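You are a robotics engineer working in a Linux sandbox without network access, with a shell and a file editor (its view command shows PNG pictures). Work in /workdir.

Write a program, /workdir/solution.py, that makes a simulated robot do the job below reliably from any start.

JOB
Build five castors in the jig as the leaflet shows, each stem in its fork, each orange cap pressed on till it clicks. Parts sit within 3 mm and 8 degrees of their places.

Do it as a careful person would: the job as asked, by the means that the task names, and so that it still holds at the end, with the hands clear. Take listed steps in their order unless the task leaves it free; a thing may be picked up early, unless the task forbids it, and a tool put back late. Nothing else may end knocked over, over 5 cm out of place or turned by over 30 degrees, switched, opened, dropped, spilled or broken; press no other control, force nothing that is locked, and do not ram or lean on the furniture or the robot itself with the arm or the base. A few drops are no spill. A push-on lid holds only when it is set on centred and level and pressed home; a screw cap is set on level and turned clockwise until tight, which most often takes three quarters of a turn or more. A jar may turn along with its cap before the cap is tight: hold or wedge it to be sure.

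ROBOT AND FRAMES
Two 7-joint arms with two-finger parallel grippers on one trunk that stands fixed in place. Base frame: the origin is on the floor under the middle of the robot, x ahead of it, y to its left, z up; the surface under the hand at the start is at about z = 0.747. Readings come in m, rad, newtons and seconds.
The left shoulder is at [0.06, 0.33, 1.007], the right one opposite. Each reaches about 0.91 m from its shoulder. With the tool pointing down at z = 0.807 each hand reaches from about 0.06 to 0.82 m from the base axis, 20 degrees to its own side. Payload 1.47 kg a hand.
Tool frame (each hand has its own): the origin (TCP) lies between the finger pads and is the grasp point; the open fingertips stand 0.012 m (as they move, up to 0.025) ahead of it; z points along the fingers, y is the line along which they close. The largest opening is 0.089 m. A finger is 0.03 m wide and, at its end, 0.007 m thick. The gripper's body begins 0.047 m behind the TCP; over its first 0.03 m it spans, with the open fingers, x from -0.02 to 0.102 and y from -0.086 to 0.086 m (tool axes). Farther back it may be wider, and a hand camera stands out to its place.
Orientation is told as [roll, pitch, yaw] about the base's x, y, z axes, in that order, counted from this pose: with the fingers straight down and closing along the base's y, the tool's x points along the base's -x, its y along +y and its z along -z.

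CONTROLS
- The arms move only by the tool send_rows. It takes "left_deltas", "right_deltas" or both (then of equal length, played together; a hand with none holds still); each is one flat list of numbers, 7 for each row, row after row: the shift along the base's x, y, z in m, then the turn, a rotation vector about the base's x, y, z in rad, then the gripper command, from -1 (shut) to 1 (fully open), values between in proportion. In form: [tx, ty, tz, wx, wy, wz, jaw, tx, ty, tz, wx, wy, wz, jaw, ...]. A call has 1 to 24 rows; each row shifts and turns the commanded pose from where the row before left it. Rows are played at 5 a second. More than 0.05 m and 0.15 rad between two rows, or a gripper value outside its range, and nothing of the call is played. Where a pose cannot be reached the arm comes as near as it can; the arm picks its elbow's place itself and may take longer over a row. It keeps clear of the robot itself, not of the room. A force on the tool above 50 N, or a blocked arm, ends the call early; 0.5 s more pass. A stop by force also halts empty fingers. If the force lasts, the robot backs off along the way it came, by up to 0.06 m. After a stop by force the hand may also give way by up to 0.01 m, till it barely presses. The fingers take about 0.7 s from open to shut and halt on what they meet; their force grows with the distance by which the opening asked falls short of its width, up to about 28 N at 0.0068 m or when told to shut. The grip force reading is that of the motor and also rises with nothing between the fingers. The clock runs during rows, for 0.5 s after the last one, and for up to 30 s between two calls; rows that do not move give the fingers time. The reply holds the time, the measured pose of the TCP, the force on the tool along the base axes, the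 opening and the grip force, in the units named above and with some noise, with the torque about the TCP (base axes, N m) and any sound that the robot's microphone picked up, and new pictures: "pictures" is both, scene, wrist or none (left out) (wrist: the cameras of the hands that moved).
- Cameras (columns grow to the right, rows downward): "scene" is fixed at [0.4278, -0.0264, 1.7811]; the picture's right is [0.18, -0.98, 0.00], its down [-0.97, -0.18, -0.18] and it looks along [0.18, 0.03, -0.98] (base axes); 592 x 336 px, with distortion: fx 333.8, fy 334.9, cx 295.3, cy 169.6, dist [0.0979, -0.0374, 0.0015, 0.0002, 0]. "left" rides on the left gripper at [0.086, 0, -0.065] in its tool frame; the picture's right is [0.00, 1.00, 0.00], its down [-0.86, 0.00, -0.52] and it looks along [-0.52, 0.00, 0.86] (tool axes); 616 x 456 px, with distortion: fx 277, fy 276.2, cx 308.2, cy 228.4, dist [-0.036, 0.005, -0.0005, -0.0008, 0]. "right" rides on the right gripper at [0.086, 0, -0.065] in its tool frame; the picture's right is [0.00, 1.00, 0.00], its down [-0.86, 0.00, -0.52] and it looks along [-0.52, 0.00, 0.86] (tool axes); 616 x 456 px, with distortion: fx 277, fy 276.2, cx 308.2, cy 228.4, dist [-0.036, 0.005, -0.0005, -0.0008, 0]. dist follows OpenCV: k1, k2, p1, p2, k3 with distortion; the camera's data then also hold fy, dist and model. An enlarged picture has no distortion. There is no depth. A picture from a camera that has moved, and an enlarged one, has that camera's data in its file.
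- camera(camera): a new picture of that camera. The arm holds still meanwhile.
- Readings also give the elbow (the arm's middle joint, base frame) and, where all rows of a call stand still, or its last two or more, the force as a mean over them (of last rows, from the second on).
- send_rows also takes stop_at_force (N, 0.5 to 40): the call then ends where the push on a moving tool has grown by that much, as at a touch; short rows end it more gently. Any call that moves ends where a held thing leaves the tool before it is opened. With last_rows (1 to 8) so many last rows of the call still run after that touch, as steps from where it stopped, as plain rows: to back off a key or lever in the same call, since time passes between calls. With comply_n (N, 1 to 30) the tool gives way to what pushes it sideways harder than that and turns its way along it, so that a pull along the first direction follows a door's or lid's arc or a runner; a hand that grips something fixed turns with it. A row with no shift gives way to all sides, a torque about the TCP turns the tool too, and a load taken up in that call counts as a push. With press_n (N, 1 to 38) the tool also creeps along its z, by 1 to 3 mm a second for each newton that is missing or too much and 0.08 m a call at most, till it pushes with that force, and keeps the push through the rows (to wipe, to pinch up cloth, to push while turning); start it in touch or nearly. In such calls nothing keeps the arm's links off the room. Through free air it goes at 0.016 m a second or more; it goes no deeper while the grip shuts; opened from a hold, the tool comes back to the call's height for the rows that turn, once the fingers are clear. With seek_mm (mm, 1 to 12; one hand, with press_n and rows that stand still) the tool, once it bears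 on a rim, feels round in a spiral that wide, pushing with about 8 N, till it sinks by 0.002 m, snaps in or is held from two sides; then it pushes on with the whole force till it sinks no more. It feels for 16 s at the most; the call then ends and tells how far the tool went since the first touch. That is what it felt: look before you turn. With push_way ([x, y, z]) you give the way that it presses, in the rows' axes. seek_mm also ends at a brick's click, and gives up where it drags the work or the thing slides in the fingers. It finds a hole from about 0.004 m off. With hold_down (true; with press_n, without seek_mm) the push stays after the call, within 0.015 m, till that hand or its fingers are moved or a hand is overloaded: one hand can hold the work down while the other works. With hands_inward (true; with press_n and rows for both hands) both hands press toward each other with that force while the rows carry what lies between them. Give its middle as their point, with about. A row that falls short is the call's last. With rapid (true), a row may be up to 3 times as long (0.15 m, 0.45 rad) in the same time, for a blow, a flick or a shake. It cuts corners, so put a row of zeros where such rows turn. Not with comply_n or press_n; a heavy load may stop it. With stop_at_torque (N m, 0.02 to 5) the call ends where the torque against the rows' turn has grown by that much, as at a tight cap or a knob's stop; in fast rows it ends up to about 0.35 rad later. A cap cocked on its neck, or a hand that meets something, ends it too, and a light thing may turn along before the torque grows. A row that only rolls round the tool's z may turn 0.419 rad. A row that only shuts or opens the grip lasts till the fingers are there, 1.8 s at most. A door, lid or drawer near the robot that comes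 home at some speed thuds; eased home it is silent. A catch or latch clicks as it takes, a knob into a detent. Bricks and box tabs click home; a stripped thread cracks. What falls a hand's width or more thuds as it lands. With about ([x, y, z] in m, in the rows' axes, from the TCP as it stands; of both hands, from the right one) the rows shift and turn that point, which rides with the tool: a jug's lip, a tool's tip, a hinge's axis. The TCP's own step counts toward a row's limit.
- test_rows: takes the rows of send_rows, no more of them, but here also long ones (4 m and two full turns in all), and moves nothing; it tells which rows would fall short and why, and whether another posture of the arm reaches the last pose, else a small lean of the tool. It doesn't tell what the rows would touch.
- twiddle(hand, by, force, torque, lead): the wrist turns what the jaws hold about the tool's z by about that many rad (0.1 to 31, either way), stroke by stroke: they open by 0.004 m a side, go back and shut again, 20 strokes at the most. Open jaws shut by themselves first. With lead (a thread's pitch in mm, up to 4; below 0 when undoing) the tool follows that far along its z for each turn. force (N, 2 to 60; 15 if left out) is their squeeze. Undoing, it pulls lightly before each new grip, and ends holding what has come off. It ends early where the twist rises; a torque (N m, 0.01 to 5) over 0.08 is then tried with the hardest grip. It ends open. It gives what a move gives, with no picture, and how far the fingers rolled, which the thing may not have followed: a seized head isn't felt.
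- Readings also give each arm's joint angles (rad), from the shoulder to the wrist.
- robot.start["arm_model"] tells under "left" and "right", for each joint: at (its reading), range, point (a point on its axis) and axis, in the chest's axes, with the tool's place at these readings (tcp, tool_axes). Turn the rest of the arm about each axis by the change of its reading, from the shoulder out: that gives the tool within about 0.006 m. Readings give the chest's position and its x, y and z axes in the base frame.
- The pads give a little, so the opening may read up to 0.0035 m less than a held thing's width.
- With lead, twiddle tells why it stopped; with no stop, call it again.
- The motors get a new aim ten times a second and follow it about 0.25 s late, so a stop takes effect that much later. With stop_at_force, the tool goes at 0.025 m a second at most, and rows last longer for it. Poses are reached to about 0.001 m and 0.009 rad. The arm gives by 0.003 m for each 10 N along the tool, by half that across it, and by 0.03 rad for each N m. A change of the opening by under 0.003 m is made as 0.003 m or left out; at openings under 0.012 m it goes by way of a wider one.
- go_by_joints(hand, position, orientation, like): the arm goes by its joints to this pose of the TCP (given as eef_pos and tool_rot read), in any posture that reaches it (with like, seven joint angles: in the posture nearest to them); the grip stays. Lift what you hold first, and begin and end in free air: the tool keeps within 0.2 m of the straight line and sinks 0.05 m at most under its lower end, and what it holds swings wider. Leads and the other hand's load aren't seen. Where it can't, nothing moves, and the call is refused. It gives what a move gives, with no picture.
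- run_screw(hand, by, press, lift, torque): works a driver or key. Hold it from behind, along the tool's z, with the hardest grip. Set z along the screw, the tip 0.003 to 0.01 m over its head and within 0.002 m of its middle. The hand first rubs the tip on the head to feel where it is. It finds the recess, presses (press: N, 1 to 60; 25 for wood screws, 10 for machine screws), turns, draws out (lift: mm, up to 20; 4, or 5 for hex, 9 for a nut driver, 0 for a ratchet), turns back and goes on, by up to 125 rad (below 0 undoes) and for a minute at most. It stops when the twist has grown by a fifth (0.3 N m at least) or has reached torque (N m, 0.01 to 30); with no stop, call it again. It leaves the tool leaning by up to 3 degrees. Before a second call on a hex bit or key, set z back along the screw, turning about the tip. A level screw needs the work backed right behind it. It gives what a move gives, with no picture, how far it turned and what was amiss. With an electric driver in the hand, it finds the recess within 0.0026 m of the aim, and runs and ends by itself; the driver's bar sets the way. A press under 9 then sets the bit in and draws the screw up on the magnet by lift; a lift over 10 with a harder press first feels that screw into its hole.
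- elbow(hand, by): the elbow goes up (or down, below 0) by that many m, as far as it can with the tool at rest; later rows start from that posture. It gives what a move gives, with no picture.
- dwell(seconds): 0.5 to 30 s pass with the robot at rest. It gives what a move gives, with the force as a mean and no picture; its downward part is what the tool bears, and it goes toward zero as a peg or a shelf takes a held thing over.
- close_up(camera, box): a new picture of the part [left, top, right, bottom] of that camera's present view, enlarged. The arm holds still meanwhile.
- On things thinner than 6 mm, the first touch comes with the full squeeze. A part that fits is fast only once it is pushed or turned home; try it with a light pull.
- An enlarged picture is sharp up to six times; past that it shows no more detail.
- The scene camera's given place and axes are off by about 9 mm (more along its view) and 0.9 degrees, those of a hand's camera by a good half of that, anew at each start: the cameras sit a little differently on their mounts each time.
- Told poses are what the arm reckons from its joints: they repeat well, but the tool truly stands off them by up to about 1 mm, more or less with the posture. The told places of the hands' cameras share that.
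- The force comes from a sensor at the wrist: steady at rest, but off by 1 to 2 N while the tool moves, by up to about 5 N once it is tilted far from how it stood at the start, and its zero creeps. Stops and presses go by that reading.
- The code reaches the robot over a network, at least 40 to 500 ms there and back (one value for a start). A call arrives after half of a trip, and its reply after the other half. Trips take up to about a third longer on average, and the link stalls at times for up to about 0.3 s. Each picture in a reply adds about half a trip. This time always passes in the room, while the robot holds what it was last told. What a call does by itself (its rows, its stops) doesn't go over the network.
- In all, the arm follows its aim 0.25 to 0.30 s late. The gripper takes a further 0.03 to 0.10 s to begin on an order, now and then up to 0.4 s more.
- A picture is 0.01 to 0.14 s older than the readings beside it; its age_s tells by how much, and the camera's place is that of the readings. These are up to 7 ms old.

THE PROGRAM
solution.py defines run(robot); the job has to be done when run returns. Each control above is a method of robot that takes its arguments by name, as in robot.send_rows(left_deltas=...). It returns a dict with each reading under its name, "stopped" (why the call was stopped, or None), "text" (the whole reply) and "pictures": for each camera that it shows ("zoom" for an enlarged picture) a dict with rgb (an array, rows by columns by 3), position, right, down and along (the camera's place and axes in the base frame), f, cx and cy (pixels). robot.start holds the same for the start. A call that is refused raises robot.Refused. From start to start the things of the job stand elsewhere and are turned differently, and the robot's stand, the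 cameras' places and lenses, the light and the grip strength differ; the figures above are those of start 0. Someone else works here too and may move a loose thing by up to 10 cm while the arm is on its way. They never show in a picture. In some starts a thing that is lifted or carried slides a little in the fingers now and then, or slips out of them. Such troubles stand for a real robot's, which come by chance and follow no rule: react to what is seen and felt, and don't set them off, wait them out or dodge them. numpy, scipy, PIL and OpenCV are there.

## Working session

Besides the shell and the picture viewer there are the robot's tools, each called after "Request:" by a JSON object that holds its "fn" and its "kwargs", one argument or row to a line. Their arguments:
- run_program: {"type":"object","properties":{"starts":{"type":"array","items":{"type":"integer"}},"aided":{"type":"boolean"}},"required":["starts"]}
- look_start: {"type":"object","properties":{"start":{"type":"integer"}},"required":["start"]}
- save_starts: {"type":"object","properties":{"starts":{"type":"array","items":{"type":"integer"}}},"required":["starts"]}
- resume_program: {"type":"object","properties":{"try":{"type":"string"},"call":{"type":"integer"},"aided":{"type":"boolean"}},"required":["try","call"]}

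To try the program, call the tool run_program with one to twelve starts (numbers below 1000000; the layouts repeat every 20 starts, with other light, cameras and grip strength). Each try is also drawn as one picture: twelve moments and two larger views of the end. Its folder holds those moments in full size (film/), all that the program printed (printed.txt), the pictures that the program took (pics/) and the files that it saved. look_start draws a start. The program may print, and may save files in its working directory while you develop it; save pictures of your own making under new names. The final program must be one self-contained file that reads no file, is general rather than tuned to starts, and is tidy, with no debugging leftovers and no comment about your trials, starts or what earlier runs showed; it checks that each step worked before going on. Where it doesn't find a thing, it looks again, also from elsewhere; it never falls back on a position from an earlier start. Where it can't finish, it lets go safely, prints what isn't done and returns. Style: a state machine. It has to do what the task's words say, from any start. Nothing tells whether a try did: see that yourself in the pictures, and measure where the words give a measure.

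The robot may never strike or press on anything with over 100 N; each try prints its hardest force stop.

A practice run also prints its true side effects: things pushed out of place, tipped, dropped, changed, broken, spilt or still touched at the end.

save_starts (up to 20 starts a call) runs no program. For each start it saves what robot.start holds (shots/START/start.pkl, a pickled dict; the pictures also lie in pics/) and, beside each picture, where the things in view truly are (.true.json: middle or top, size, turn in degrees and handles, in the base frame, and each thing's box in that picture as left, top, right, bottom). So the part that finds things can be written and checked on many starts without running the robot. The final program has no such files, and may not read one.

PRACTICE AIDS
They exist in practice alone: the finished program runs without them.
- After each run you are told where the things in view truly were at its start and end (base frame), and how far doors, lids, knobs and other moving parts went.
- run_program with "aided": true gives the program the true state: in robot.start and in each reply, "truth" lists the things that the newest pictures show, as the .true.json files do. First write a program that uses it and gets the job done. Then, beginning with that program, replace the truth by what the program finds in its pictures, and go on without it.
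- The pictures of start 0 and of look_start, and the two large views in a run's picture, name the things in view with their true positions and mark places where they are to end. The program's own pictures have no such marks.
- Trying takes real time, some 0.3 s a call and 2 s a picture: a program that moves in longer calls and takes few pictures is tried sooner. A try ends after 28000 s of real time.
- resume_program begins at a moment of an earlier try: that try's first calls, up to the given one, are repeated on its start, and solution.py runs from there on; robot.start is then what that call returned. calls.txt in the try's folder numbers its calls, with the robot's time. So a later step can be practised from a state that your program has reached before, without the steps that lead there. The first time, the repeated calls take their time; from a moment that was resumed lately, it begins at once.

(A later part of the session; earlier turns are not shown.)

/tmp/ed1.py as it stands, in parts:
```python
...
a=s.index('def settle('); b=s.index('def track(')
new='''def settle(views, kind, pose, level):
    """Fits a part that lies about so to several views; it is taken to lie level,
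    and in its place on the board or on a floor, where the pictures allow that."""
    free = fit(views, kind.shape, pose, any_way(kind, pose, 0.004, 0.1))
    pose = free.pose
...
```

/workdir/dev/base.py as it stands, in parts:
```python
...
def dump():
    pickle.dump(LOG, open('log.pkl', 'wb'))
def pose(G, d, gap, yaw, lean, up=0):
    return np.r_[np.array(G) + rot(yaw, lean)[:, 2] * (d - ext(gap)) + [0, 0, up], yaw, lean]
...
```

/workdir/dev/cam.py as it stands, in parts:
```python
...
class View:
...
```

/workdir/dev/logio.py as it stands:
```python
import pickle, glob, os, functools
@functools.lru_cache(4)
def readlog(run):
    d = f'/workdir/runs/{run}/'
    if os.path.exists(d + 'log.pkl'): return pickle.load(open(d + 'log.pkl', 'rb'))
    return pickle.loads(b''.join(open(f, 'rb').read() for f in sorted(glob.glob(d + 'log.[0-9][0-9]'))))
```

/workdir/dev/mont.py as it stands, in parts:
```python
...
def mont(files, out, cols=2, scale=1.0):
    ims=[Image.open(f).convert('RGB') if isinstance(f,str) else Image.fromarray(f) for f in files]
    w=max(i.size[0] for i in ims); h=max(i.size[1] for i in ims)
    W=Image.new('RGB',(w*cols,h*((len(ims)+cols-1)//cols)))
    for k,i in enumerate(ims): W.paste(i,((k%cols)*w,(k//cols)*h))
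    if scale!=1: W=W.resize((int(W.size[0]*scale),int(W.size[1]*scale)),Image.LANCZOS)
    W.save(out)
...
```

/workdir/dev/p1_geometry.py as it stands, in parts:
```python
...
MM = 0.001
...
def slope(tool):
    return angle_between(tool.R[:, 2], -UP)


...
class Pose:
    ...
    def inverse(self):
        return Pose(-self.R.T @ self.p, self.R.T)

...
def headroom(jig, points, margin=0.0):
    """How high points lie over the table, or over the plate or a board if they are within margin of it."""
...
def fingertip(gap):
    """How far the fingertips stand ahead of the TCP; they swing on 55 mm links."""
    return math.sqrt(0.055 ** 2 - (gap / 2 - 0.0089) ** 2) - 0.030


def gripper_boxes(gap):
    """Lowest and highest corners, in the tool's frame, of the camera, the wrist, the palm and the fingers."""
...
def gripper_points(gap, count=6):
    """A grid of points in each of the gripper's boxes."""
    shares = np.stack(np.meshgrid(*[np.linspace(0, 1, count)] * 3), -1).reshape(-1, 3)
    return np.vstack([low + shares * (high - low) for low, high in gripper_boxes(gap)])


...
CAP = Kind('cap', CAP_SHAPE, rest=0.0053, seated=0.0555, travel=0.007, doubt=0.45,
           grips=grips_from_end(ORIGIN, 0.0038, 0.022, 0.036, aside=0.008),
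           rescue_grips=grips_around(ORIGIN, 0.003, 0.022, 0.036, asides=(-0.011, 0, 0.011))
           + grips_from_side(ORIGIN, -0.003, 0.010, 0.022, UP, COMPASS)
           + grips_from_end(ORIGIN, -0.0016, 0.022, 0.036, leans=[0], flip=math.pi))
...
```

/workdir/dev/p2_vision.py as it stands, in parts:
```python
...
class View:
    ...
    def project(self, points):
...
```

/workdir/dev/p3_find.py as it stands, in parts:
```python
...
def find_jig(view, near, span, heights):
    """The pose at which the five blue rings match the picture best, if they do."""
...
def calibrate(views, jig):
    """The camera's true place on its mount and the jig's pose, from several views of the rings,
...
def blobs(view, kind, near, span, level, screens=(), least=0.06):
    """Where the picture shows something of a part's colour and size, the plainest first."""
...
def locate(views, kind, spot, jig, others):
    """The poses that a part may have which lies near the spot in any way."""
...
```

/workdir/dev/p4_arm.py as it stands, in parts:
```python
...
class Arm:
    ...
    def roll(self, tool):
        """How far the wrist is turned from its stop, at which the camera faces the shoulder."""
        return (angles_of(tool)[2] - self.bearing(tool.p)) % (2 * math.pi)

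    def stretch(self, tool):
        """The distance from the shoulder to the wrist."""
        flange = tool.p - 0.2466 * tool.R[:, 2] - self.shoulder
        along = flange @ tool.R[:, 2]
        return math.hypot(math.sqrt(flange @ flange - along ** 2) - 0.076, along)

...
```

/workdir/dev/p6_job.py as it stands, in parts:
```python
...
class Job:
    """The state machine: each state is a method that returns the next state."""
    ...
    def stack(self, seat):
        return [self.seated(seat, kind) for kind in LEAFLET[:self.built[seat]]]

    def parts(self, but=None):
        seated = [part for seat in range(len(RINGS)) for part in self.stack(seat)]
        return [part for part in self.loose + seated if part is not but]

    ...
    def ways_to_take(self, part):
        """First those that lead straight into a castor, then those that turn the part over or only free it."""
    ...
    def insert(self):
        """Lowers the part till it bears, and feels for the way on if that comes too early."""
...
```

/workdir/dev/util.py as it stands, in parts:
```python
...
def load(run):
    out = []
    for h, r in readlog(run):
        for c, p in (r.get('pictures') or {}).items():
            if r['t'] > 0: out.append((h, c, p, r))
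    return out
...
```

```bash
cd /workdir; cat dev/p2_vision.py dev/p3_find.py
```

```text
# ---------------------------------------------------------------------------
# Seeing
# ---------------------------------------------------------------------------

class View:
    """One picture; that of a hand camera comes with the pose of the tool that carried it."""

    def __init__(self, picture, tool=None, gap=0.0, mount=np.zeros(6)):
        self.tool, self.gap = tool, gap
        axes = np.array([picture['right'], picture['down'], picture['along']], float).T
        self.told = Pose(np.array(picture['position'], float), Rotation.from_matrix(axes).as_matrix())
        self.focal = np.array([picture['f'], picture.get('fy', picture['f'])])
        self.centre = np.array([picture['cx'], picture['cy']])
        self.dist = np.array(picture.get('dist', np.zeros(5)), float)
        self.remount(mount)
        rgb = cv2.GaussianBlur(np.asarray(picture['rgb'], np.float32), (0, 0), 0.6) + 6
        r, g, b = cv2.split(rgb)
        self.channels = np.stack([(r + g + b) / 3, (b - r) / (b + r), 2 * (r - g) / (r + g + 200)])

    def remount(self, mount):
        self.camera = self.told @ Pose(mount[:3], turn(mount[3:]))

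    def project(self, points):
        q = (points - self.camera.p) @ self.camera.R
        x, y = np.moveaxis(q[..., :2] / np.maximum(q[..., 2:], 0.005), -1, 0)
        k1, k2, p1, p2, k3 = self.dist
        rr = np.minimum(x * x + y * y, 4)
        gain = 1 + rr * (k1 + rr * (k2 + rr * k3))
        u = x * gain + 2 * p1 * x * y + p2 * (rr + 2 * x * x)
        v = y * gain + 2 * p2 * x * y + p1 * (rr + 2 * y * y)
        return np.stack([u, v], -1) * self.focal + self.centre

    def values(self, channel, pixels):
        index = np.broadcast_to(channel, pixels.shape[:-1])
        return ndimage.map_coordinates(self.channels, [index, pixels[..., 1], pixels[..., 0]],
                                       order=1, mode='nearest')

    def shows(self, points, margin=6):
        """Which points lie in the picture and are not behind the gripper."""
        pixels = self.project(points)
        size = np.array(self.channels.shape[:0:-1])
        clear = ((pixels > margin) & (pixels < size - margin)).all(-1)
        if self.tool is None:
            return clear
        to_tool = self.tool.inverse()
        eye = to_tool(self.camera.p)
        way = to_tool(points) - eye + 1e-9
        for low, high in gripper_boxes(self.gap)[2:]:
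            ta, tb = (low - eye) / way, (high - eye) / way
            enter, leave = np.minimum(ta, tb).max(-1), np.maximum(ta, tb).min(-1)
            clear &= (enter > leave) | (enter > 1.15) | (leave < 0)
        return clear

    def plan(self, channel, low, high, z, step, screens=()):
        """The picture laid out on the level plane at z, and where it shows that plane."""
        x, y = np.meshgrid(np.arange(low[0], high[0], step), np.arange(low[1], high[1], step), indexing='ij')
        points = np.stack([x, y, np.full_like(x, z)], -1)
        pixels, shown = self.project(points), self.shows(points)
        for polygon in silhouettes(self, screens):
            shown &= ~inside(polygon, pixels, 3.0)
        return self.values(channel, pixels), shown


def hull_of(pixels):
    return cv2.convexHull(pixels.astype(np.float32), returnPoints=False)[:, 0]


def sides_of(polygon):
    """Length and outward normal of each side of a convex polygon."""
    side = np.roll(polygon, -1, 0) - polygon
    length = np.linalg.norm(side, axis=1) + 1e-9
    normal = np.stack([side[:, 1], -side[:, 0]], 1) / length[:, None]
    return length, normal * np.sign(np.sum((polygon - polygon.mean(0)) * normal))


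def inside(polygon, pixels, margin):
    normal = sides_of(polygon)[1]
    return (pixels @ normal.T - (polygon * normal).sum(1) < margin).all(-1)


def silhouettes(view, things):
    """The polygons that things, given as (shape, pose), cover in the picture."""
    pixels = [view.project(pose(o.points)) for shape, pose in things for o in shape if o.face is None]
    return [p[hull_of(p)] for p in pixels]


class Edges:
    """Points along the edges that a shape should show in a view."""

    def __init__(self, view, shape, pose, screens=(), spacing=3.0):
        self.view = view
        eye = pose.inverse()(view.camera.p)
        drawn = [o for o in shape if o.face is None or o.face @ (eye - o.points[0]) > 0.02]
        pixels = [view.project(pose(o.points)) for o in drawn]
        hulls = [hull_of(p) for p in pixels]
        solids = {k: pixels[k][hulls[k]] for k, o in enumerate(drawn) if o.face is None}
        covered = silhouettes(view, screens)
        columns, self.screened = [], 0
        for k, outline in enumerate(drawn):
            corners = outline.points[hulls[k]]
            length, normal = sides_of(pixels[k][hulls[k]])
            run = np.r_[0, np.cumsum(length)]
            at = np.linspace(0, run[-1], int(np.clip(run[-1] / spacing, 12, 150)), endpoint=False)
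            side = np.searchsorted(run, at, 'right') - 1
            share = ((at - run[side]) / length[side])[:, None]
            points = corners[side] * (1 - share) + np.roll(corners, -1, 0)[side] * share
            spots = view.project(pose(points))
            keep = view.shows(pose(points))
            for j, polygon in solids.items():
                if j != k and (drawn[j] is AXLE or (outline.face is None and outline is not AXLE)):
                    keep &= ~inside(polygon, spots, 1.0)
            for j, other in enumerate(drawn):
                if j != k and outline.hole and other.hole:
                    keep &= inside(pixels[j][hulls[j]], spots, 0.0)
            due = keep.sum()
            for polygon in covered:
                keep &= ~inside(polygon, spots, 3.0)
            count = keep.sum()
            self.screened += due - count
            columns.append((points[keep], normal[side][keep], np.full(count, outline.channel),
                            np.full(count, outline.sign), np.full(count, k)))
        self.points, self.normals, self.channel, self.sign, self.outline = map(np.concatenate, zip(*columns))

    def contrast(self, pixels, reach):
        """The step across each edge, in the sense expected, and its strength, 1 being a clear edge.
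        A change of tint adds to the strength, as it tells a thing from a shadow."""
        extra = (slice(None),) + (None,) * (pixels.ndim - 2)
        offset, channel, sign = self.normals[extra] * reach, self.channel[extra], self.sign[extra]
        inner, outer = self.view.values(channel, pixels - offset), self.view.values(channel, pixels + offset)
        step = np.where(sign == 0, np.abs(inner - outer), sign * (inner - outer))
        tint = np.abs(self.view.values(BLUE, pixels - offset) - self.view.values(BLUE, pixels + offset)) * (step > 0)
        return step, np.where(channel == GREY, step / (0.12 * np.maximum(inner + outer, 1)) + tint / 0.1, step / 0.1)

    def match(self, pose, twists, reach):
        """How well the picture agrees with the shape when it is moved by each twist (0 to 1)."""
        points = np.einsum('kij,nj->nki', turn(twists[:, 3:]), self.points @ pose.R.T) + pose.p + twists[:, :3]
        weight = np.where(self.sign == 0, 0.4, 1.0)
        return weight @ np.tanh(self.contrast(self.view.project(points), reach)[1] / 3) / max(weight.sum(), 8)

    def snap(self, pose, width):
        """Finds the true edge within width pixels of each point."""
        steps = np.arange(-width - 0.5, width + 0.6, 0.5)
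        pixels = self.view.project(pose(self.points))
        step, strength = self.contrast(pixels[:, None] + steps[:, None] * self.normals[:, None], 1.0)
        peak = (step[:, 1:-1] >= step[:, :-2]) & (step[:, 1:-1] >= step[:, 2:])
        merit = peak * np.minimum(strength[:, 1:-1], 2.5) * np.exp(-0.5 * (steps[1:-1] / width) ** 2)
        best, row = np.argmax(merit, 1) + 1, np.arange(len(pixels))
        before, top, after = (step[row, best + k] for k in (-1, 0, 1))
        self.offset = steps[best] + 0.25 * (before - after) / np.minimum(before - 2 * top + after, -1e-9)
        self.offset = np.clip(self.offset, -width - 1, width + 1)
        self.target = pixels + self.offset[:, None] * self.normals
        self.found = merit[row, best - 1] > 0.25
        self.weight = self.found * np.minimum(strength[row, best], 1) * np.where(self.sign == 0, 0.6, 1)
        return self

    def misfit(self, pose):
        return self.weight * ((self.view.project(pose(self.points)) - self.target) * self.normals).sum(1)


@dataclass
class Fit:
    pose: Pose
    support: float


def fit(views, shape, pose, freedom, screens=(), widths=(5, 3, 2, 2)):
    """Moves the shape along the twists in freedom, each as long as the pose may
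    well be off, till its edges lie on those of the pictures."""
    start, freedom = pose, np.array(freedom, float)
    amount = np.zeros(len(freedom))
    for width in widths:
        edges = [Edges(view, shape, pose, screens).snap(pose, width) for view in views]

        def misfit(x):
            trial = start.moved(x @ freedom)
            return np.concatenate([e.misfit(trial) for e in edges] + [0.3 * x])

        amount = least_squares(misfit, amount, loss='cauchy', f_scale=width / 5, max_nfev=12).x
        pose = start.moved(amount @ freedom)
    edges = [Edges(view, shape, pose, screens).snap(pose, widths[-1]) for view in views]
    good = np.concatenate([e.found & (np.abs(e.offset) < 0.6 * widths[-1]) for e in edges])
    weight = np.concatenate([np.where(e.sign == 0, 0.4, 1.0) for e in edges])
    return Fit(pose, float(weight @ good / max(weight.sum() + 0.3 * sum(e.screened for e in edges), 15)))


def scan(view, shape, pose, freedom, counts, screens=(), reach=2.5):
    """The best of a grid of poses that spans each twist of freedom both ways, and its match."""
    axes = np.meshgrid(*(np.linspace(-1, 1, n) for n in counts), indexing='ij')
    twists = np.stack([a.ravel() for a in axes], 1) @ np.array(freedom, float)
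    match = Edges(view, shape, pose, screens, spacing=2 * reach).match(pose, twists, reach)
    return pose.moved(twists[np.argmax(match)]), float(match.max())


def wander(views, shape, pose, freedom, screens=()):
    """Closes in on the best pose by trying ever smaller random twists, and gives its match."""
    random = np.random.default_rng(0)
    for spread, reach in ((1, 5), (1, 4), (0.6, 4), (0.5, 3), (0.3, 3), (0.2, 2)):
        twists = random.normal(0, spread, (300, len(freedom))) @ np.array(freedom)
        twists[0] = 0
        match = np.mean([Edges(view, shape, pose, screens, spacing=7).match(pose, twists, reach) for view in views], 0)
        pose = pose.moved(twists[np.argsort(match)[-4:]].mean(0))
    return pose, float(match.max())


def shift(way, length):
    return np.r_[np.asarray(way) * length, 0, 0, 0]


def spin(axis, angle):
    return np.r_[0, 0, 0, np.asarray(axis) * angle]


def on_plane(length):
    return [shift([1, 0, 0], length), shift([0, 1, 0], length)]


def in_space(length):
    return on_plane(length) + [shift(UP, length)]


# ---------------------------------------------------------------------------
# Finding the jig and the parts
# ---------------------------------------------------------------------------

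SURE = 0.7
AXLE_SEEN = 0.33
SIGHTS = Rotation.from_quat(np.random.default_rng(0).normal(size=(500, 4))).apply(UP)


def find_jig(view, near, span, heights):
    """The pose at which the five blue rings match the picture best, if they do."""
    step, half = 0.003, 42
    low = near - span - half * step
    grid = np.stack(np.meshgrid(*[np.arange(-half, half + 1) * step] * 2, indexing='ij'), -1)
    best, found = 0.3, None
    for z in heights:
        blue, shown = view.plan(BLUE, low, near + span + half * step, z, step)
        blue = np.clip(blue - ndimage.grey_opening(blue, 7), 0, 0.25) * shown
        blue = cv2.GaussianBlur(blue.astype(np.float32), (0, 0), 1)
        for yaw in np.radians(np.arange(0, 360, 4)):
            centres = Pose.level([0, 0, 0], yaw)(RINGS)[:, :2]
            radius = np.linalg.norm(grid[:, :, None] - centres, axis=-1).min(-1)
            template = np.exp(-0.5 * ((radius - 0.028) / 0.004) ** 2).astype(np.float32)
            match = cv2.matchTemplate(blue, template, cv2.TM_CCOEFF_NORMED)
            cell = np.unravel_index(np.argmax(match), match.shape)
            if match[cell] > best:
                best, found = match[cell], Pose.level([*(low[:2] + (np.array(cell) + half) * step), z], yaw)
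    return found


def calibrate(views, jig):
    """The camera's true place on its mount and the jig's pose, from several views of the rings,
    with the share of the rings' edges that they explain."""
    pattern = [Outline(RING_SHAPE[0].points + ring, BLUE, 1) for ring in RINGS]
    seen = []
    for view in views:
        rough = scan(view, pattern, jig, on_plane(0.016) + [shift(UP, 0.012)], (17, 17, 7))[0]
        seen.append([fit([view], RING_SHAPE, rough @ Pose.level(ring), in_space(0.003)).pose for ring in RINGS])

    def unpack(x):
        for view in views:
            view.remount(x[:6])
        pose = jig.moved(np.r_[x[6:9], UP * x[9]])
        return pose, [pose @ Pose.level(ring) for ring in RINGS]

    def misfit(x):
        rings = unpack(x)[1]
        return np.concatenate([e.misfit(rings[k]) + e.weight * e.sign * x[10] for k, e in edges] + [20 * x[:10]])

    x = np.zeros(11)
    for width, scale in ((2, 5.0), (3, 0.6), (2, 0.4), (2, 0.4)):
        edges = [(k, Edges(view, RING_SHAPE, ring, spacing=5).snap(ring, width))
                 for view, rings in zip(views, seen) for k, ring in enumerate(rings)]
        x = least_squares(misfit, x, loss='cauchy', f_scale=scale, x_scale=[MM] * 10 + [0.1]).x
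        pose, rings = unpack(x)
        seen = [rings] * len(views)
    return x[:6], pose, np.concatenate([e.found & (np.abs(e.offset) < 1.2) for _, e in edges]).mean()


def blobs(view, kind, near, span, level, screens=(), least=0.06):
    """Where the picture shows something of a part's colour and size, the plainest first."""
    step = 0.002
    channel, radius, z = (ORANGE, 0.011, level + 0.008) if kind is CAP else (GREY, 0.021, level + 0.018)
    image, shown = view.plan(channel, near - span, near + span, z, step, screens)
    if channel == GREY:
        image = -np.log(image) / 2.5

    def blurred(size):
        return (ndimage.gaussian_filter(image * shown, size * radius / step)
                / (ndimage.gaussian_filter(shown * 1.0, size * radius / step) + 0.02))

    image = image - np.median(image[shown]) if shown.any() else image
    relief = (blurred(0.55) - blurred(1.4)) * shown
    peaks = (relief == ndimage.maximum_filter(relief, int(radius / step) * 2 + 1)) & (relief > least)
    cells = sorted(np.argwhere(peaks), key=lambda cell: -relief[tuple(cell)])
    return [np.r_[near[:2] - span + cell * step, z] for cell in cells]


def has_axle(view, pose):
    """How clearly an axle stands out from a wheel."""
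    heights = np.arange(0.012, 0.047, 0.002)
    across = np.cross(pose.R[:, 2], pose.p - view.camera.p)
    across /= np.linalg.norm(across) + 1e-9
    line = pose(np.outer(heights, UP))
    seen = view.shows(line)
    grey = view.values(GREY, view.project(line[:, None] + np.outer([-6.5, -2.5, 0, 2.5, 6.5], across) * MM))
    step = np.abs(np.log(grey[:, [1, 3]] / grey[:, [0, 4]])).sum(1)
    return float(np.median(step[seen])) if seen.any() else 0.0


def is_reversed(views, pose):
    """Whether a cap lies the other way round, going by the face in which its bore shows."""
    votes = 0
    for view in views:
        sight = view.camera.p - pose.p
        facing = pose.R[:, 2] @ sight / np.linalg.norm(sight)
        if abs(facing) > 0.7:
            middle, rim = (view.values(GREY, view.project(pose(loop(r, 5 * np.sign(facing))))) for r in (1.5, 7))
            votes += facing * (math.log(rim.mean() / middle.mean()) - 0.3)
    return votes > 0


def swivel(kind, pose, angle):
    return [] if kind.round else [spin(pose.R[:, 2], angle)]


def any_way(kind, pose, length, angle):
    return in_space(length) + [spin(pose.R[:, 0], angle), spin(pose.R[:, 1], angle)] + swivel(kind, pose, angle)


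def refit(views, kind, pose, span, screens=()):
    """Finds a part anew that has kept its height and its tilt, and lies within span of the pose."""
    count = 2 * math.ceil(span / 0.0015) + 1
    twist = swivel(kind, pose, 0.15)
    pose = scan(views[-1], kind.shape, pose, on_plane(span) + twist, (count, count) + (5,) * len(twist), screens)[0]
    result = fit(views, kind.shape, pose, on_plane(0.003) + twist, screens)
    return Part(kind, result.pose, result.support)


def identify(view, spot, level):
    """The wheel or body that explains a dark spot best."""
    wheel = refit([view], PLAIN_WHEEL, Pose.level([*spot[:2], level + PLAIN_WHEEL.rest]), 0.016)
    if has_axle(view, wheel.pose) > AXLE_SEEN:
        wheel = refit([view], AXLE_WHEEL, wheel.pose, 0.0015)
    if wheel.support > 0.78:
        return wheel
    trials = [Pose.level([*spot[:2], level + BODY.rest], yaw).stepped(x=-0.012)
              for yaw in np.radians(np.arange(0, 360, 15))]
    matches = sorted((scan(view, BODY_SHAPE, trial, on_plane(0.027), (19, 19), reach=3) for trial in trials),
                     key=lambda match: -match[1])
    return max(wheel, *(refit([view], BODY, pose, 0.004) for pose, _ in matches[:2]), key=lambda part: part.support)


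def find_parts(view, near, span, level):
    """The parts that the picture shows standing on the level, within span of a point."""
    found = [identify(view, spot, level) for spot in blobs(view, BODY, near, span, level)]
    found += [refit([view], CAP, Pose.level([*spot[:2], level + CAP.rest]), 0.005)
              for spot in blobs(view, CAP, near, span, level)]
    return [part for part in found if part.support > SURE and view.shows(part.points).mean() > 0.85]


def settle(views, kind, pose, jig, others):
    """Fits a part that lies about so to several views; it is taken to lie level,
    and in its place on the board or on a floor, where the pictures allow that."""
    screens = [other.figure for other in others if kind is BODY]  # dark on dark shows no edge

    def fitted(start, freedom):
        return fit(views, kind.shape, start, freedom, screens)

    result = fitted(pose, any_way(kind, pose, 0.004, 0.1))
    if (kind is PLAIN_WHEEL and result.pose.tilt > math.pi / 2) or (kind is CAP and is_reversed(views, result.pose)):
        pose = result.pose.moved(spin(result.pose.R[:, 0], math.pi))
        result = fitted(pose, any_way(kind, pose, 0.002, 0.1))
    pose = result.pose
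    plumb = UP * np.sign(pose.R[2, 2])
    if angle_between(pose.R[:, 2], plumb) < (0.07 if kind is not CAP else 0.75 if plumb[2] > 0 else 0.3):
        pose = Pose(pose.p, Rotation.align_vectors([plumb], [pose.R[:, 2]])[0].as_matrix() @ pose.R)
        result = fitted(pose, in_space(0.003) + swivel(kind, pose, 0.1))
        gap = jig.p[2] + BOARDS + kind.rest - result.pose.p[2]
        if abs(gap) > 0.002 or kind is not BODY or plumb[2] < 0:
            gap = -headroom(jig, Part(kind, result.pose).points, -0.002).min()
        if abs(gap) < 0.0035:
            result = fitted(result.pose.raised(gap), on_plane(0.003) + swivel(kind, pose, 0.1))
    return Part(kind, result.pose, result.support)


def examine(views, part, jig, others):
    """A known part as closer views show it."""
    kind = part.kind
    pose = refit(views[-1:], kind, part.pose, 0.006).pose
    options = [settle(views, kind, pose, jig, others)]
    if options[0].support < 0.8:
        pose = wander(views, kind.shape, pose, any_way(kind, pose, 0.003, 0.15))[0]
        options += [settle(views, kind, start, jig, others) for start in (pose, part.pose)]
    return max(options, key=lambda option: option.support)


@lru_cache
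def bulk_and_rim(kind):
    """For each line of sight, points at which a part shows dark or orange, and points just beside those."""
    random = np.random.default_rng(0)
    shares = random.random((600, 1))
    filled = {o: shares * random.choice(o.points, 600) + (1 - shares) * random.choice(o.points, 600)
              for o in kind.shape if o.sign}
    bulks, rims = [], []
    for sight in SIGHTS:
        bulk = np.vstack([points for o, points in filled.items() if o.face is None or o.face @ sight > 0])
        bulk = bulk[np.unique(np.round(np.cross(bulk, sight) / 0.0015), axis=0, return_index=True)[1]]
        ways = np.cross(random.normal(size=(3000, 3)), sight)
        near = random.choice(bulk, 3000) + 0.006 * ways / np.linalg.norm(ways, axis=1, keepdims=True)
        gaps = KDTree(np.cross(bulk, sight)).query(np.cross(near, sight))[0]
        bulks.append(random.choice(bulk, 40))
        rims.append(np.resize(near[gaps > 0.003], (32, 3)))
    return np.array(bulks), np.array(rims)


def likeness(view, kind, points, others):
    """How far each point looks like the part's bulk (0 to 1); less so where other parts account for that."""
    pixels = view.project(points)
    if kind is CAP:
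        value = view.values(ORANGE, pixels)
        look = (value - np.median(value)) / 0.25
    else:
        value = np.log(view.values(GREY, pixels))
        dark, light = np.percentile(value, [3, 70])
        look = 1.4 * (light - value) / (light - dark)
    most = np.ones(view.channels.shape[1:], np.float32)
    for polygon in silhouettes(view, [other.figure for other in others if (other.kind is CAP) == (kind is CAP)]):
        cv2.fillConvexPoly(most, polygon.astype(np.int32), 0.6)
    most = ndimage.map_coordinates(most, [pixels[..., 1], pixels[..., 0]], order=0, mode='nearest')
    return np.minimum(ndimage.gaussian_filter(np.clip(look, 0, 1), 0.8), most)


def climb(score, places, axes, random):
    """Betters the most promising of many poses by random steps, and gives them with the best first."""
    scores = score(places, axes)
    for keep, spread in ((3000, 1), (2000, 1), (1000, 0.8), (1000, 0.6), (600, 0.4), (600, 0.3)):
        best = np.argsort(-scores)[:keep]
        places, axes, scores = places[best], axes[best], scores[best]
        for _ in range(8):
            twists = random.normal(0, spread, (2, keep, 3))
            trial = places + 0.004 * twists[0], turn(0.25 * twists[1]) @ axes
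            new = score(*trial)
            better = new > scores
            places[better], axes[better], scores[better] = trial[0][better], trial[1][better], new[better]
    return [Pose(places[k], axes[k]) for k in np.argsort(-scores)]


def guesses(views, kind, spot, jig, others, count=50):
    """Poses near the spot in which a part fills the bulk that the views show, clear of the other parts."""
    step, size, random = 0.002, (90, 90, 58), np.random.default_rng(0)
    low = np.r_[spot[:2] - 0.09, jig.p[2] - 0.02]
    grid = low + step * np.stack(np.meshgrid(*map(np.arange, size), indexing='ij'), -1)

    def cells(points):
        return np.ravel_multi_index(np.moveaxis(((points - low) / step + 0.5).astype(int), -1, 0), size, 'clip')

    others = [other for other in others if distance(other.pose.p, spot) < 0.14]
    taken = headroom(jig, grid) < -0.002
    for other in others:
        taken.put(cells(other.pose(other.kind.surface)), True)
    looks = [likeness(view, kind, grid, others) for view in views]
    fills = [np.min(looks, 0)] * len(looks) if kind is BODY else looks  # only a body is dark from every side
    bulks, rims = bulk_and_rim(kind)
    middle = bulks.mean((0, 1))
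    core = 0.9 * (random.choice(kind.surface, 60) - middle) + middle

    def score(places, axes):
        def mean(volume, points):
            return volume.take(cells((points - middle) @ axes.transpose(0, 2, 1) + places[:, None])).mean(1)

        sights = [((view.camera.p - spot) @ axes @ SIGHTS.T).argmax(1) for view in views]
        agreement = [mean(fill, bulks[sight]) - 0.7 * mean(look, rims[sight])
                     for fill, look, sight in zip(fills, looks, sights)]
        return np.mean(agreement, 0) - 2 * mean(taken, core)

    odds = ((np.mean(fills, 0) + 0.01) ** 4 * ~taken * np.exp(-0.5 * (distance(grid, spot) / 0.016) ** 2)).ravel()
    places = random.choice(grid.reshape(-1, 3), 20000, p=odds / odds.sum())
    axes = Rotation.from_quat(random.normal(size=(len(places), 4))).as_matrix()
    marks = np.array([UP, -UP]) * 0.025 if kind.round else core
    poses = []
    for centred in climb(score, places, axes, random):
        pose = centred.stepped(*-middle)
        if len(poses) < count and all(np.abs(pose(marks) - other(marks)).max() > 0.01 for other in poses):
            poses.append(pose)
    return poses


def locate(views, kind, spot, jig, others):
    """The poses that a part may have which lies near the spot in any way."""
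    trials = [wander(views, kind.shape, pose, any_way(kind, pose, 0.003, 0.15))
              for pose in guesses(views, kind, spot, jig, others)]
    parts = [settle(views, kind, pose, jig, others) for pose, _ in sorted(trials, key=lambda trial: -trial[1])[:10]]
    return [part for part in parts if headroom(jig, part.points, -0.004).min() > -0.004
            and (kind is not AXLE_WHEEL or max(has_axle(view, part.pose) for view in views) > AXLE_SEEN)]


def track(view, kind, held, search=False):
    """A held part's pose in the tool's frame, as an enlarged picture shows it."""
    x, y, z = view.tool.R.T
    pose = view.tool @ held
    swing = spin(y, 1) + shift(np.cross(y, pose.p - view.tool([0, 0, 0.018])), 1)
    if search:
        ways = [shift(x, 0.006), shift(z, 0.01)] + ([] if kind.round else [0.25 * swing, spin(pose.R[:, 2], 0.2)])
        pose = scan(view, kind.shape, pose, ways, (7, 13, 7, 5)[:len(ways)], reach=5)[0]
    ways = [shift(x, 0.0005), shift(y, 0.0003), shift(z, 0.001), 0.005 * swing]
    if not kind.round:
        ways += [spin(pose.R[:, 2], 0.02), spin(x, 0.005)]
    result = fit([view], kind.shape, pose, ways, widths=(8, 5, 3, 3))
    return Part(kind, view.tool.inverse() @ result.pose, result.support)
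```

View /workdir/runs/028_start84/film/11_1805s.png

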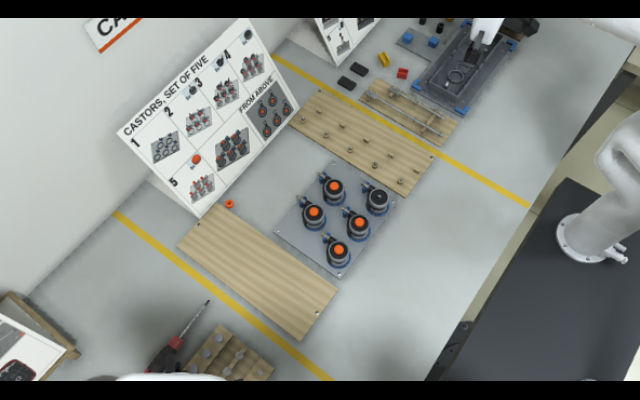

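```bash
cd /workdir; cat dev/mont.py; python3 - <<'E'
import glob,json,cv2,numpy as np
fs=sorted(glob.glob('runs/028_start84/pics/*.png'))
print(len(fs))
fs=[f for f in fs if int(f.split('/')[-1][:3])>=520 and 'zoom' not in f]
print(len(fs))
ims=[]
for f in fs:
    im=cv2.resize(cv2.imread(f),(205,152),interpolation=cv2.INTER_AREA); cv2.putText(im,f.split('/')[-1][:5],(2,14),0,0.5,(0,0,255),2); ims.append(im)
while len(ims)%9: ims.append(ims[0]*0)
cv2.imwrite('/tmp/a.png',np.vstack([np.hstack(ims[i:i+9]) for i in range(0,len(ims),9)]))
E
```

```text
import sys
from PIL import Image
def mont(files, out, cols=2, scale=1.0):
    ims=[Image.open(f).convert('RGB') if isinstance(f,str) else Image.fromarray(f) for f in files]
    w=max(i.size[0] for i in ims); h=max(i.size[1] for i in ims)
    W=Image.new('RGB',(w*cols,h*((len(ims)+cols-1)//cols)))
    for k,i in enumerate(ims): W.paste(i,((k%cols)*w,(k//cols)*h))
    if scale!=1: W=W.resize((int(W.size[0]*scale),int(W.size[1]*scale)),Image.LANCZOS)
    W.save(out)
if __name__=='__main__':
    mont(sys.argv[4:],sys.argv[1],int(sys.argv[2]),float(sys.argv[3]))
211
67
```

View /tmp/a.png

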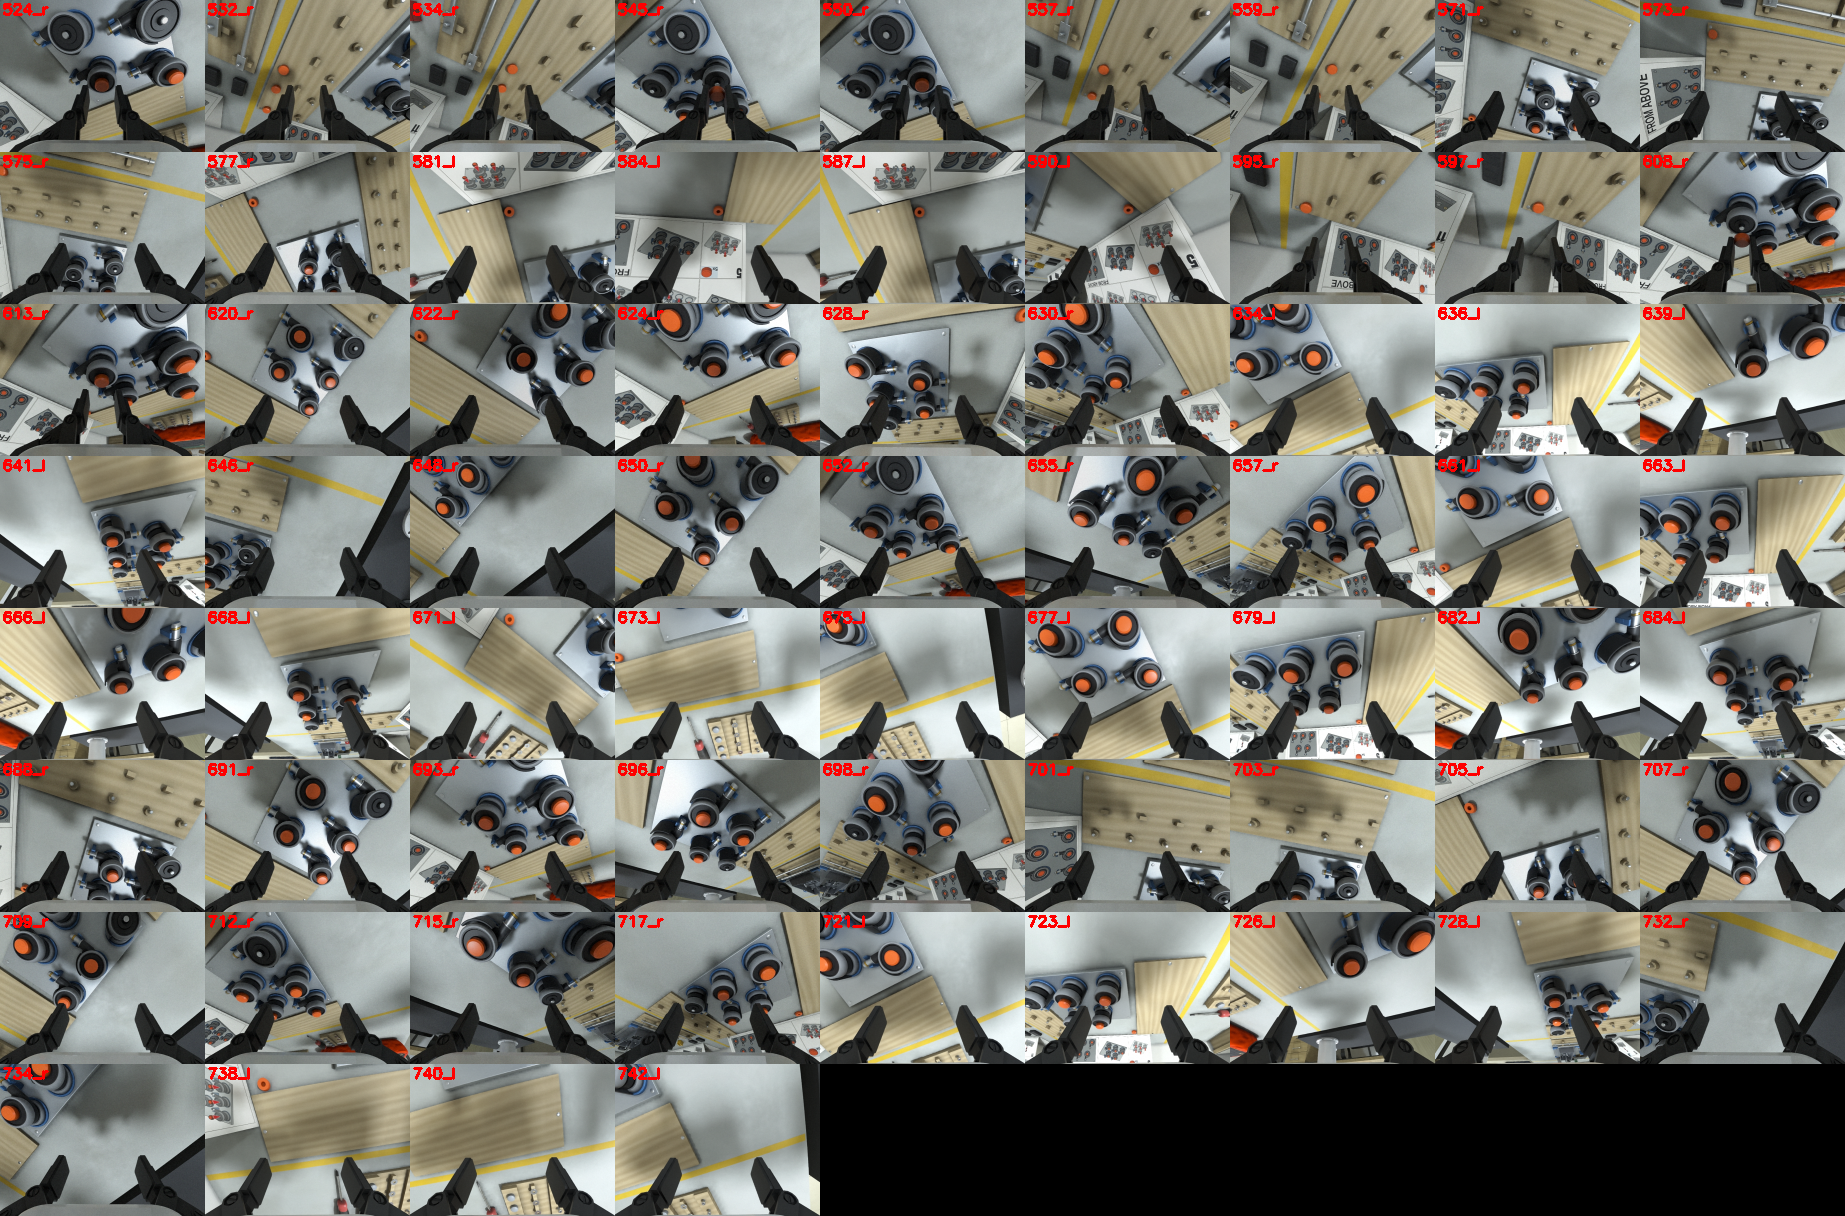

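```bash
cd /workdir; ls runs/028_start84/pics | grep png | head -22 | tr '\n' ' '; cat > dev/raw.py <<'E'
"""views and job state from the pictures of a run without log"""
import sys, json; sys.path.insert(0,'/workdir/dev')
from util import *
CAM=Pose(np.array([0.086,0,-0.065]),Rotation.from_matrix(np.array([[0,1,0],[-.856,0,-.517],[-.517,0,.856]]).T).as_matrix())
def rawview(run,n,mount=np.zeros(6),gap=0.0888):
    f=glob.glob(f'/workdir/runs/{run}/pics/{n:03d}_*.png')[0]
    p=json.load(open(f[:-4]+'.json')); p['rgb']=cv2.imread(f)[...,::-1].copy()
    cam=Pose(np.array(p['position']),Rotation.from_matrix(np.array([p['right'],p['down'],p['along']]).T).as_matrix())
    v=View(p,cam@CAM.inverse(),gap,mount); v.rgb=p['rgb']; return v
def rawjob(run):
    L=readlog('026_start60')
    class R: start=L[0][2]; Refused=Exception
    s=Job(R)
    for a in s.arms:
        ns=[int(f.split('/')[-1][:3]) for f in sorted(glob.glob(f'/workdir/runs/{run}/pics/*_{a.hand}.png'))]
        ns=[n for n in ns if n>0][:6]
        vs=[rawview(run,n) for n in ns]
        j=find_jig(vs[0],np.array([.547,-.02,.752]),0.06,[0.742,0.752,0.762])
        a.mount,a.jig,sh=calibrate(vs,j); print(a.hand,ns,sh,a.jig.p)
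    s.jig=a.jig
    return s
E
cat > dev/t57.py <<'E'
from raw import *
run='028_start84'; s=rawjob(run); a=s.arm=s.arms[1]; s.built=[3,3,4,4,4]
vs=[rawview(run,n,a.mount) for n in (581,584,587,590)]
print([v.camera.p for v in vs])
sp=blobs(vs[0],CAP,np.array([.8,.1,.75]),0.1,s.level); print(sp)
f=locate(vs,CAP,sp[0],a.jig,s.parts())
for p in f: print(round(p.support,2),a.jig.inverse()(p.pose.p),p.pose.p,round(p.pose.tilt,2))
p=max(f,key=lambda p:p.support); s.loose=[p]
for arm,seat,g in s.ways_to_take(p): print(arm.hand,seat,g and g.slant)
for g in CAP.rescue_grips:
    t=p.pose@g.tool
    if slope(t)<0.1: print(np.round([a.stretch(t),s.arms[0].stretch(t),a.roll(t),headroom(a.jig,t(gripper_points(0.029)),0.002).min()],4))
pickle.dump((p.pose.p,p.pose.R,[(a.mount,a.jig.p,a.jig.R) for a in s.arms]),open('/tmp/c84.pkl','wb'))
E
cd dev; OMP_NUM_THREADS=1 python3 t57.py
```

```text
000_left.png 000_right.png 000_scene.png 005_scene.png 007_right.png 010_right.png 012_right.png 015_right.png 017_right.png 020_right.png 023_right.png 026_right.png 030_left.png 033_left.png 035_left.png 038_left.png 040_left.png 043_left.png 046_left.png 048_left.png 051_left.png 053_left.png right [7, 10, 12, 15, 17, 20] 0.9752066115702479 [ 0.5468 -0.0202  0.7525]
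left [30, 33, 35, 38, 40, 43] 0.9867524602573807 [ 0.5475 -0.02    0.7531]
[array([0.8394, 0.1021, 0.9544]), array([0.6821, 0.094 , 0.9074]), array([0.8395, 0.1017, 0.9547]), array([0.7183, 0.2014, 0.9068])]
[array([0.818 , 0.114 , 0.7571]), array([0.898 , 0.18  , 0.7571]), array([0.894 , 0.15  , 0.7571]), array([0.886 , 0.122 , 0.7571])]
0.94 [ 0.2694  0.1335 -0.0072] [0.8168 0.1137 0.7459] 3.14
0.94 [ 0.2694  0.1334 -0.0072] [0.8168 0.1137 0.7459] 3.14
0.94 [ 0.2694  0.1334 -0.0072] [0.8168 0.1137 0.7459] 3.14
0.94 [ 0.2694  0.1334 -0.0072] [0.8168 0.1137 0.7459] 3.14
0.94 [ 0.2694  0.1334 -0.0072] [0.8168 0.1137 0.7459] 3.14
0.93 [ 0.2698  0.1332 -0.0067] [0.8171 0.1135 0.7464] 2.6
0.94 [ 0.2694  0.1334 -0.0072] [0.8168 0.1137 0.7459] 3.14
0.93 [ 0.2697  0.1332 -0.0067] [0.8171 0.1135 0.7464] 2.6
0.91 [ 0.2699  0.1338 -0.0068] [0.8172 0.114  0.7463] 2.54
0.93 [ 0.2698  0.1332 -0.0067] [0.8171 0.1135 0.7464] 2.6
left 0 None
left 1 None
right 1 None
right 0 None
left 0 None
right 1 None
left 0 None
right 1 None
[ 0.7113  0.8011  2.8338 -0.0014]
[ 0.7113  0.8011  2.7029 -0.0014]
[ 0.7113  0.8011  2.572  -0.0014]
[ 0.7113  0.8011  2.4411 -0.0014]
[ 0.7113  0.8011  2.3102 -0.0014]
[ 0.7113  0.8011  2.1793 -0.0014]
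[ 0.7113  0.8011  2.0484 -0.0014]
[ 0.7113  0.8011  1.9175 -0.0014]
[ 0.7113  0.8011  1.7866 -0.0014]
[ 0.7113  0.8011  1.6557 -0.0014]
[ 0.7113  0.8011  1.5248 -0.0014]
[ 0.7113  0.8011  1.3939 -0.0014]
[ 0.7113  0.8011  1.263  -0.0014]
[ 0.7113  0.8011  1.1321 -0.0014]
[ 0.7113  0.8011  1.0012 -0.0014]
[ 0.7113  0.8011  0.8703 -0.0014]
[ 0.7113  0.8011  0.7394 -0.0014]
[ 0.7113  0.8011  0.6085 -0.0014]
[ 0.7113  0.8011  0.4776 -0.0014]
[ 0.7113  0.8011  0.3467 -0.0014]
[ 0.7113  0.8011  0.2158 -0.0014]
[ 0.7113  0.8011  0.0849 -0.0014]
[ 0.7113  0.8011  6.2372 -0.0014]
[ 0.7113  0.8011  6.1063 -0.0014]
[ 0.7113  0.8011  5.9754 -0.0014]
[ 0.7113  0.8011  5.8445 -0.0014]
[ 0.7113  0.8011  5.7136 -0.0014]
[ 0.7113  0.8011  5.5827 -0.0014]
[ 0.7113  0.8011  5.4518 -0.0014]
[ 0.7113  0.8011  5.3209 -0.0014]
[ 0.7113  0.8011  5.19   -0.0014]
[ 0.7113  0.8011  5.0591 -0.0014]
[ 0.7113  0.8011  4.9282 -0.0014]
[ 0.7113  0.8011  4.7973 -0.0014]
[ 0.7113  0.8011  4.6664 -0.0014]
[ 0.7113  0.8011  4.5355 -0.0014]
[ 0.7113  0.8011  4.4046 -0.0014]
[ 0.7113  0.8011  4.2737 -0.0014]
[ 0.7113  0.8011  4.1428 -0.0014]
[ 0.7113  0.8011  4.0119 -0.0014]
[ 0.7113  0.8011  3.881  -0.0014]
[ 0.7113  0.8011  3.7501 -0.0014]
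[ 0.7113  0.8011  3.6192 -0.0014]
[ 0.7113  0.8011  3.4883 -0.0014]
[ 0.7113  0.8011  3.3574 -0.0014]
[ 0.7113  0.8011  3.2265 -0.0014]
[ 0.7113  0.8011  3.0956 -0.0014]
[ 0.7113  0.8011  2.9647 -0.0014]
```

```bash
cd /workdir/dev; cat > t58.py <<'E'
from raw import *
run='028_start84'; M=pickle.load(open('/tmp/c84.pkl','rb'))[2]
ims=[]
for n,gap,m in ((675,0.0888,M[1][0]),(595,0.036,M[0][0])):
    v=rawview(run,n,m,gap); k=6
    y,h=np.meshgrid(np.arange(-90,90,1/k),np.arange(-5,80,1/k))
    P=np.stack([0*y+15.5,y,fingertip(gap)*1e3-h],-1)*MM
    px=v.project(v.tool(P)).astype(np.float32)
    im=cv2.remap((255*(v.rgb/255.)**0.45).astype(np.uint8),px[...,0],px[...,1],cv2.INTER_CUBIC)
    for low,high in gripper_boxes(gap)[3:]*1e3:
        cv2.rectangle(im,(int((low[1]+90)*k),int((fingertip(gap)*1e3-low[2]+5)*k)),(int((high[1]+90)*k),int((fingertip(gap)*1e3-high[2]+5)*k)),(255,0,0),1)
    for hh in range(0,80,10):
        for u in range(0,50,10): cv2.circle(im,(int((gap*500+u+90)*k),(hh+5)*k),2,(0,255,0),-1)
    ims.append(im)
mont(ims,'/tmp/a.png',1)
E
OMP_NUM_THREADS=1 python3 t58.py
```

```text
(no output)
```

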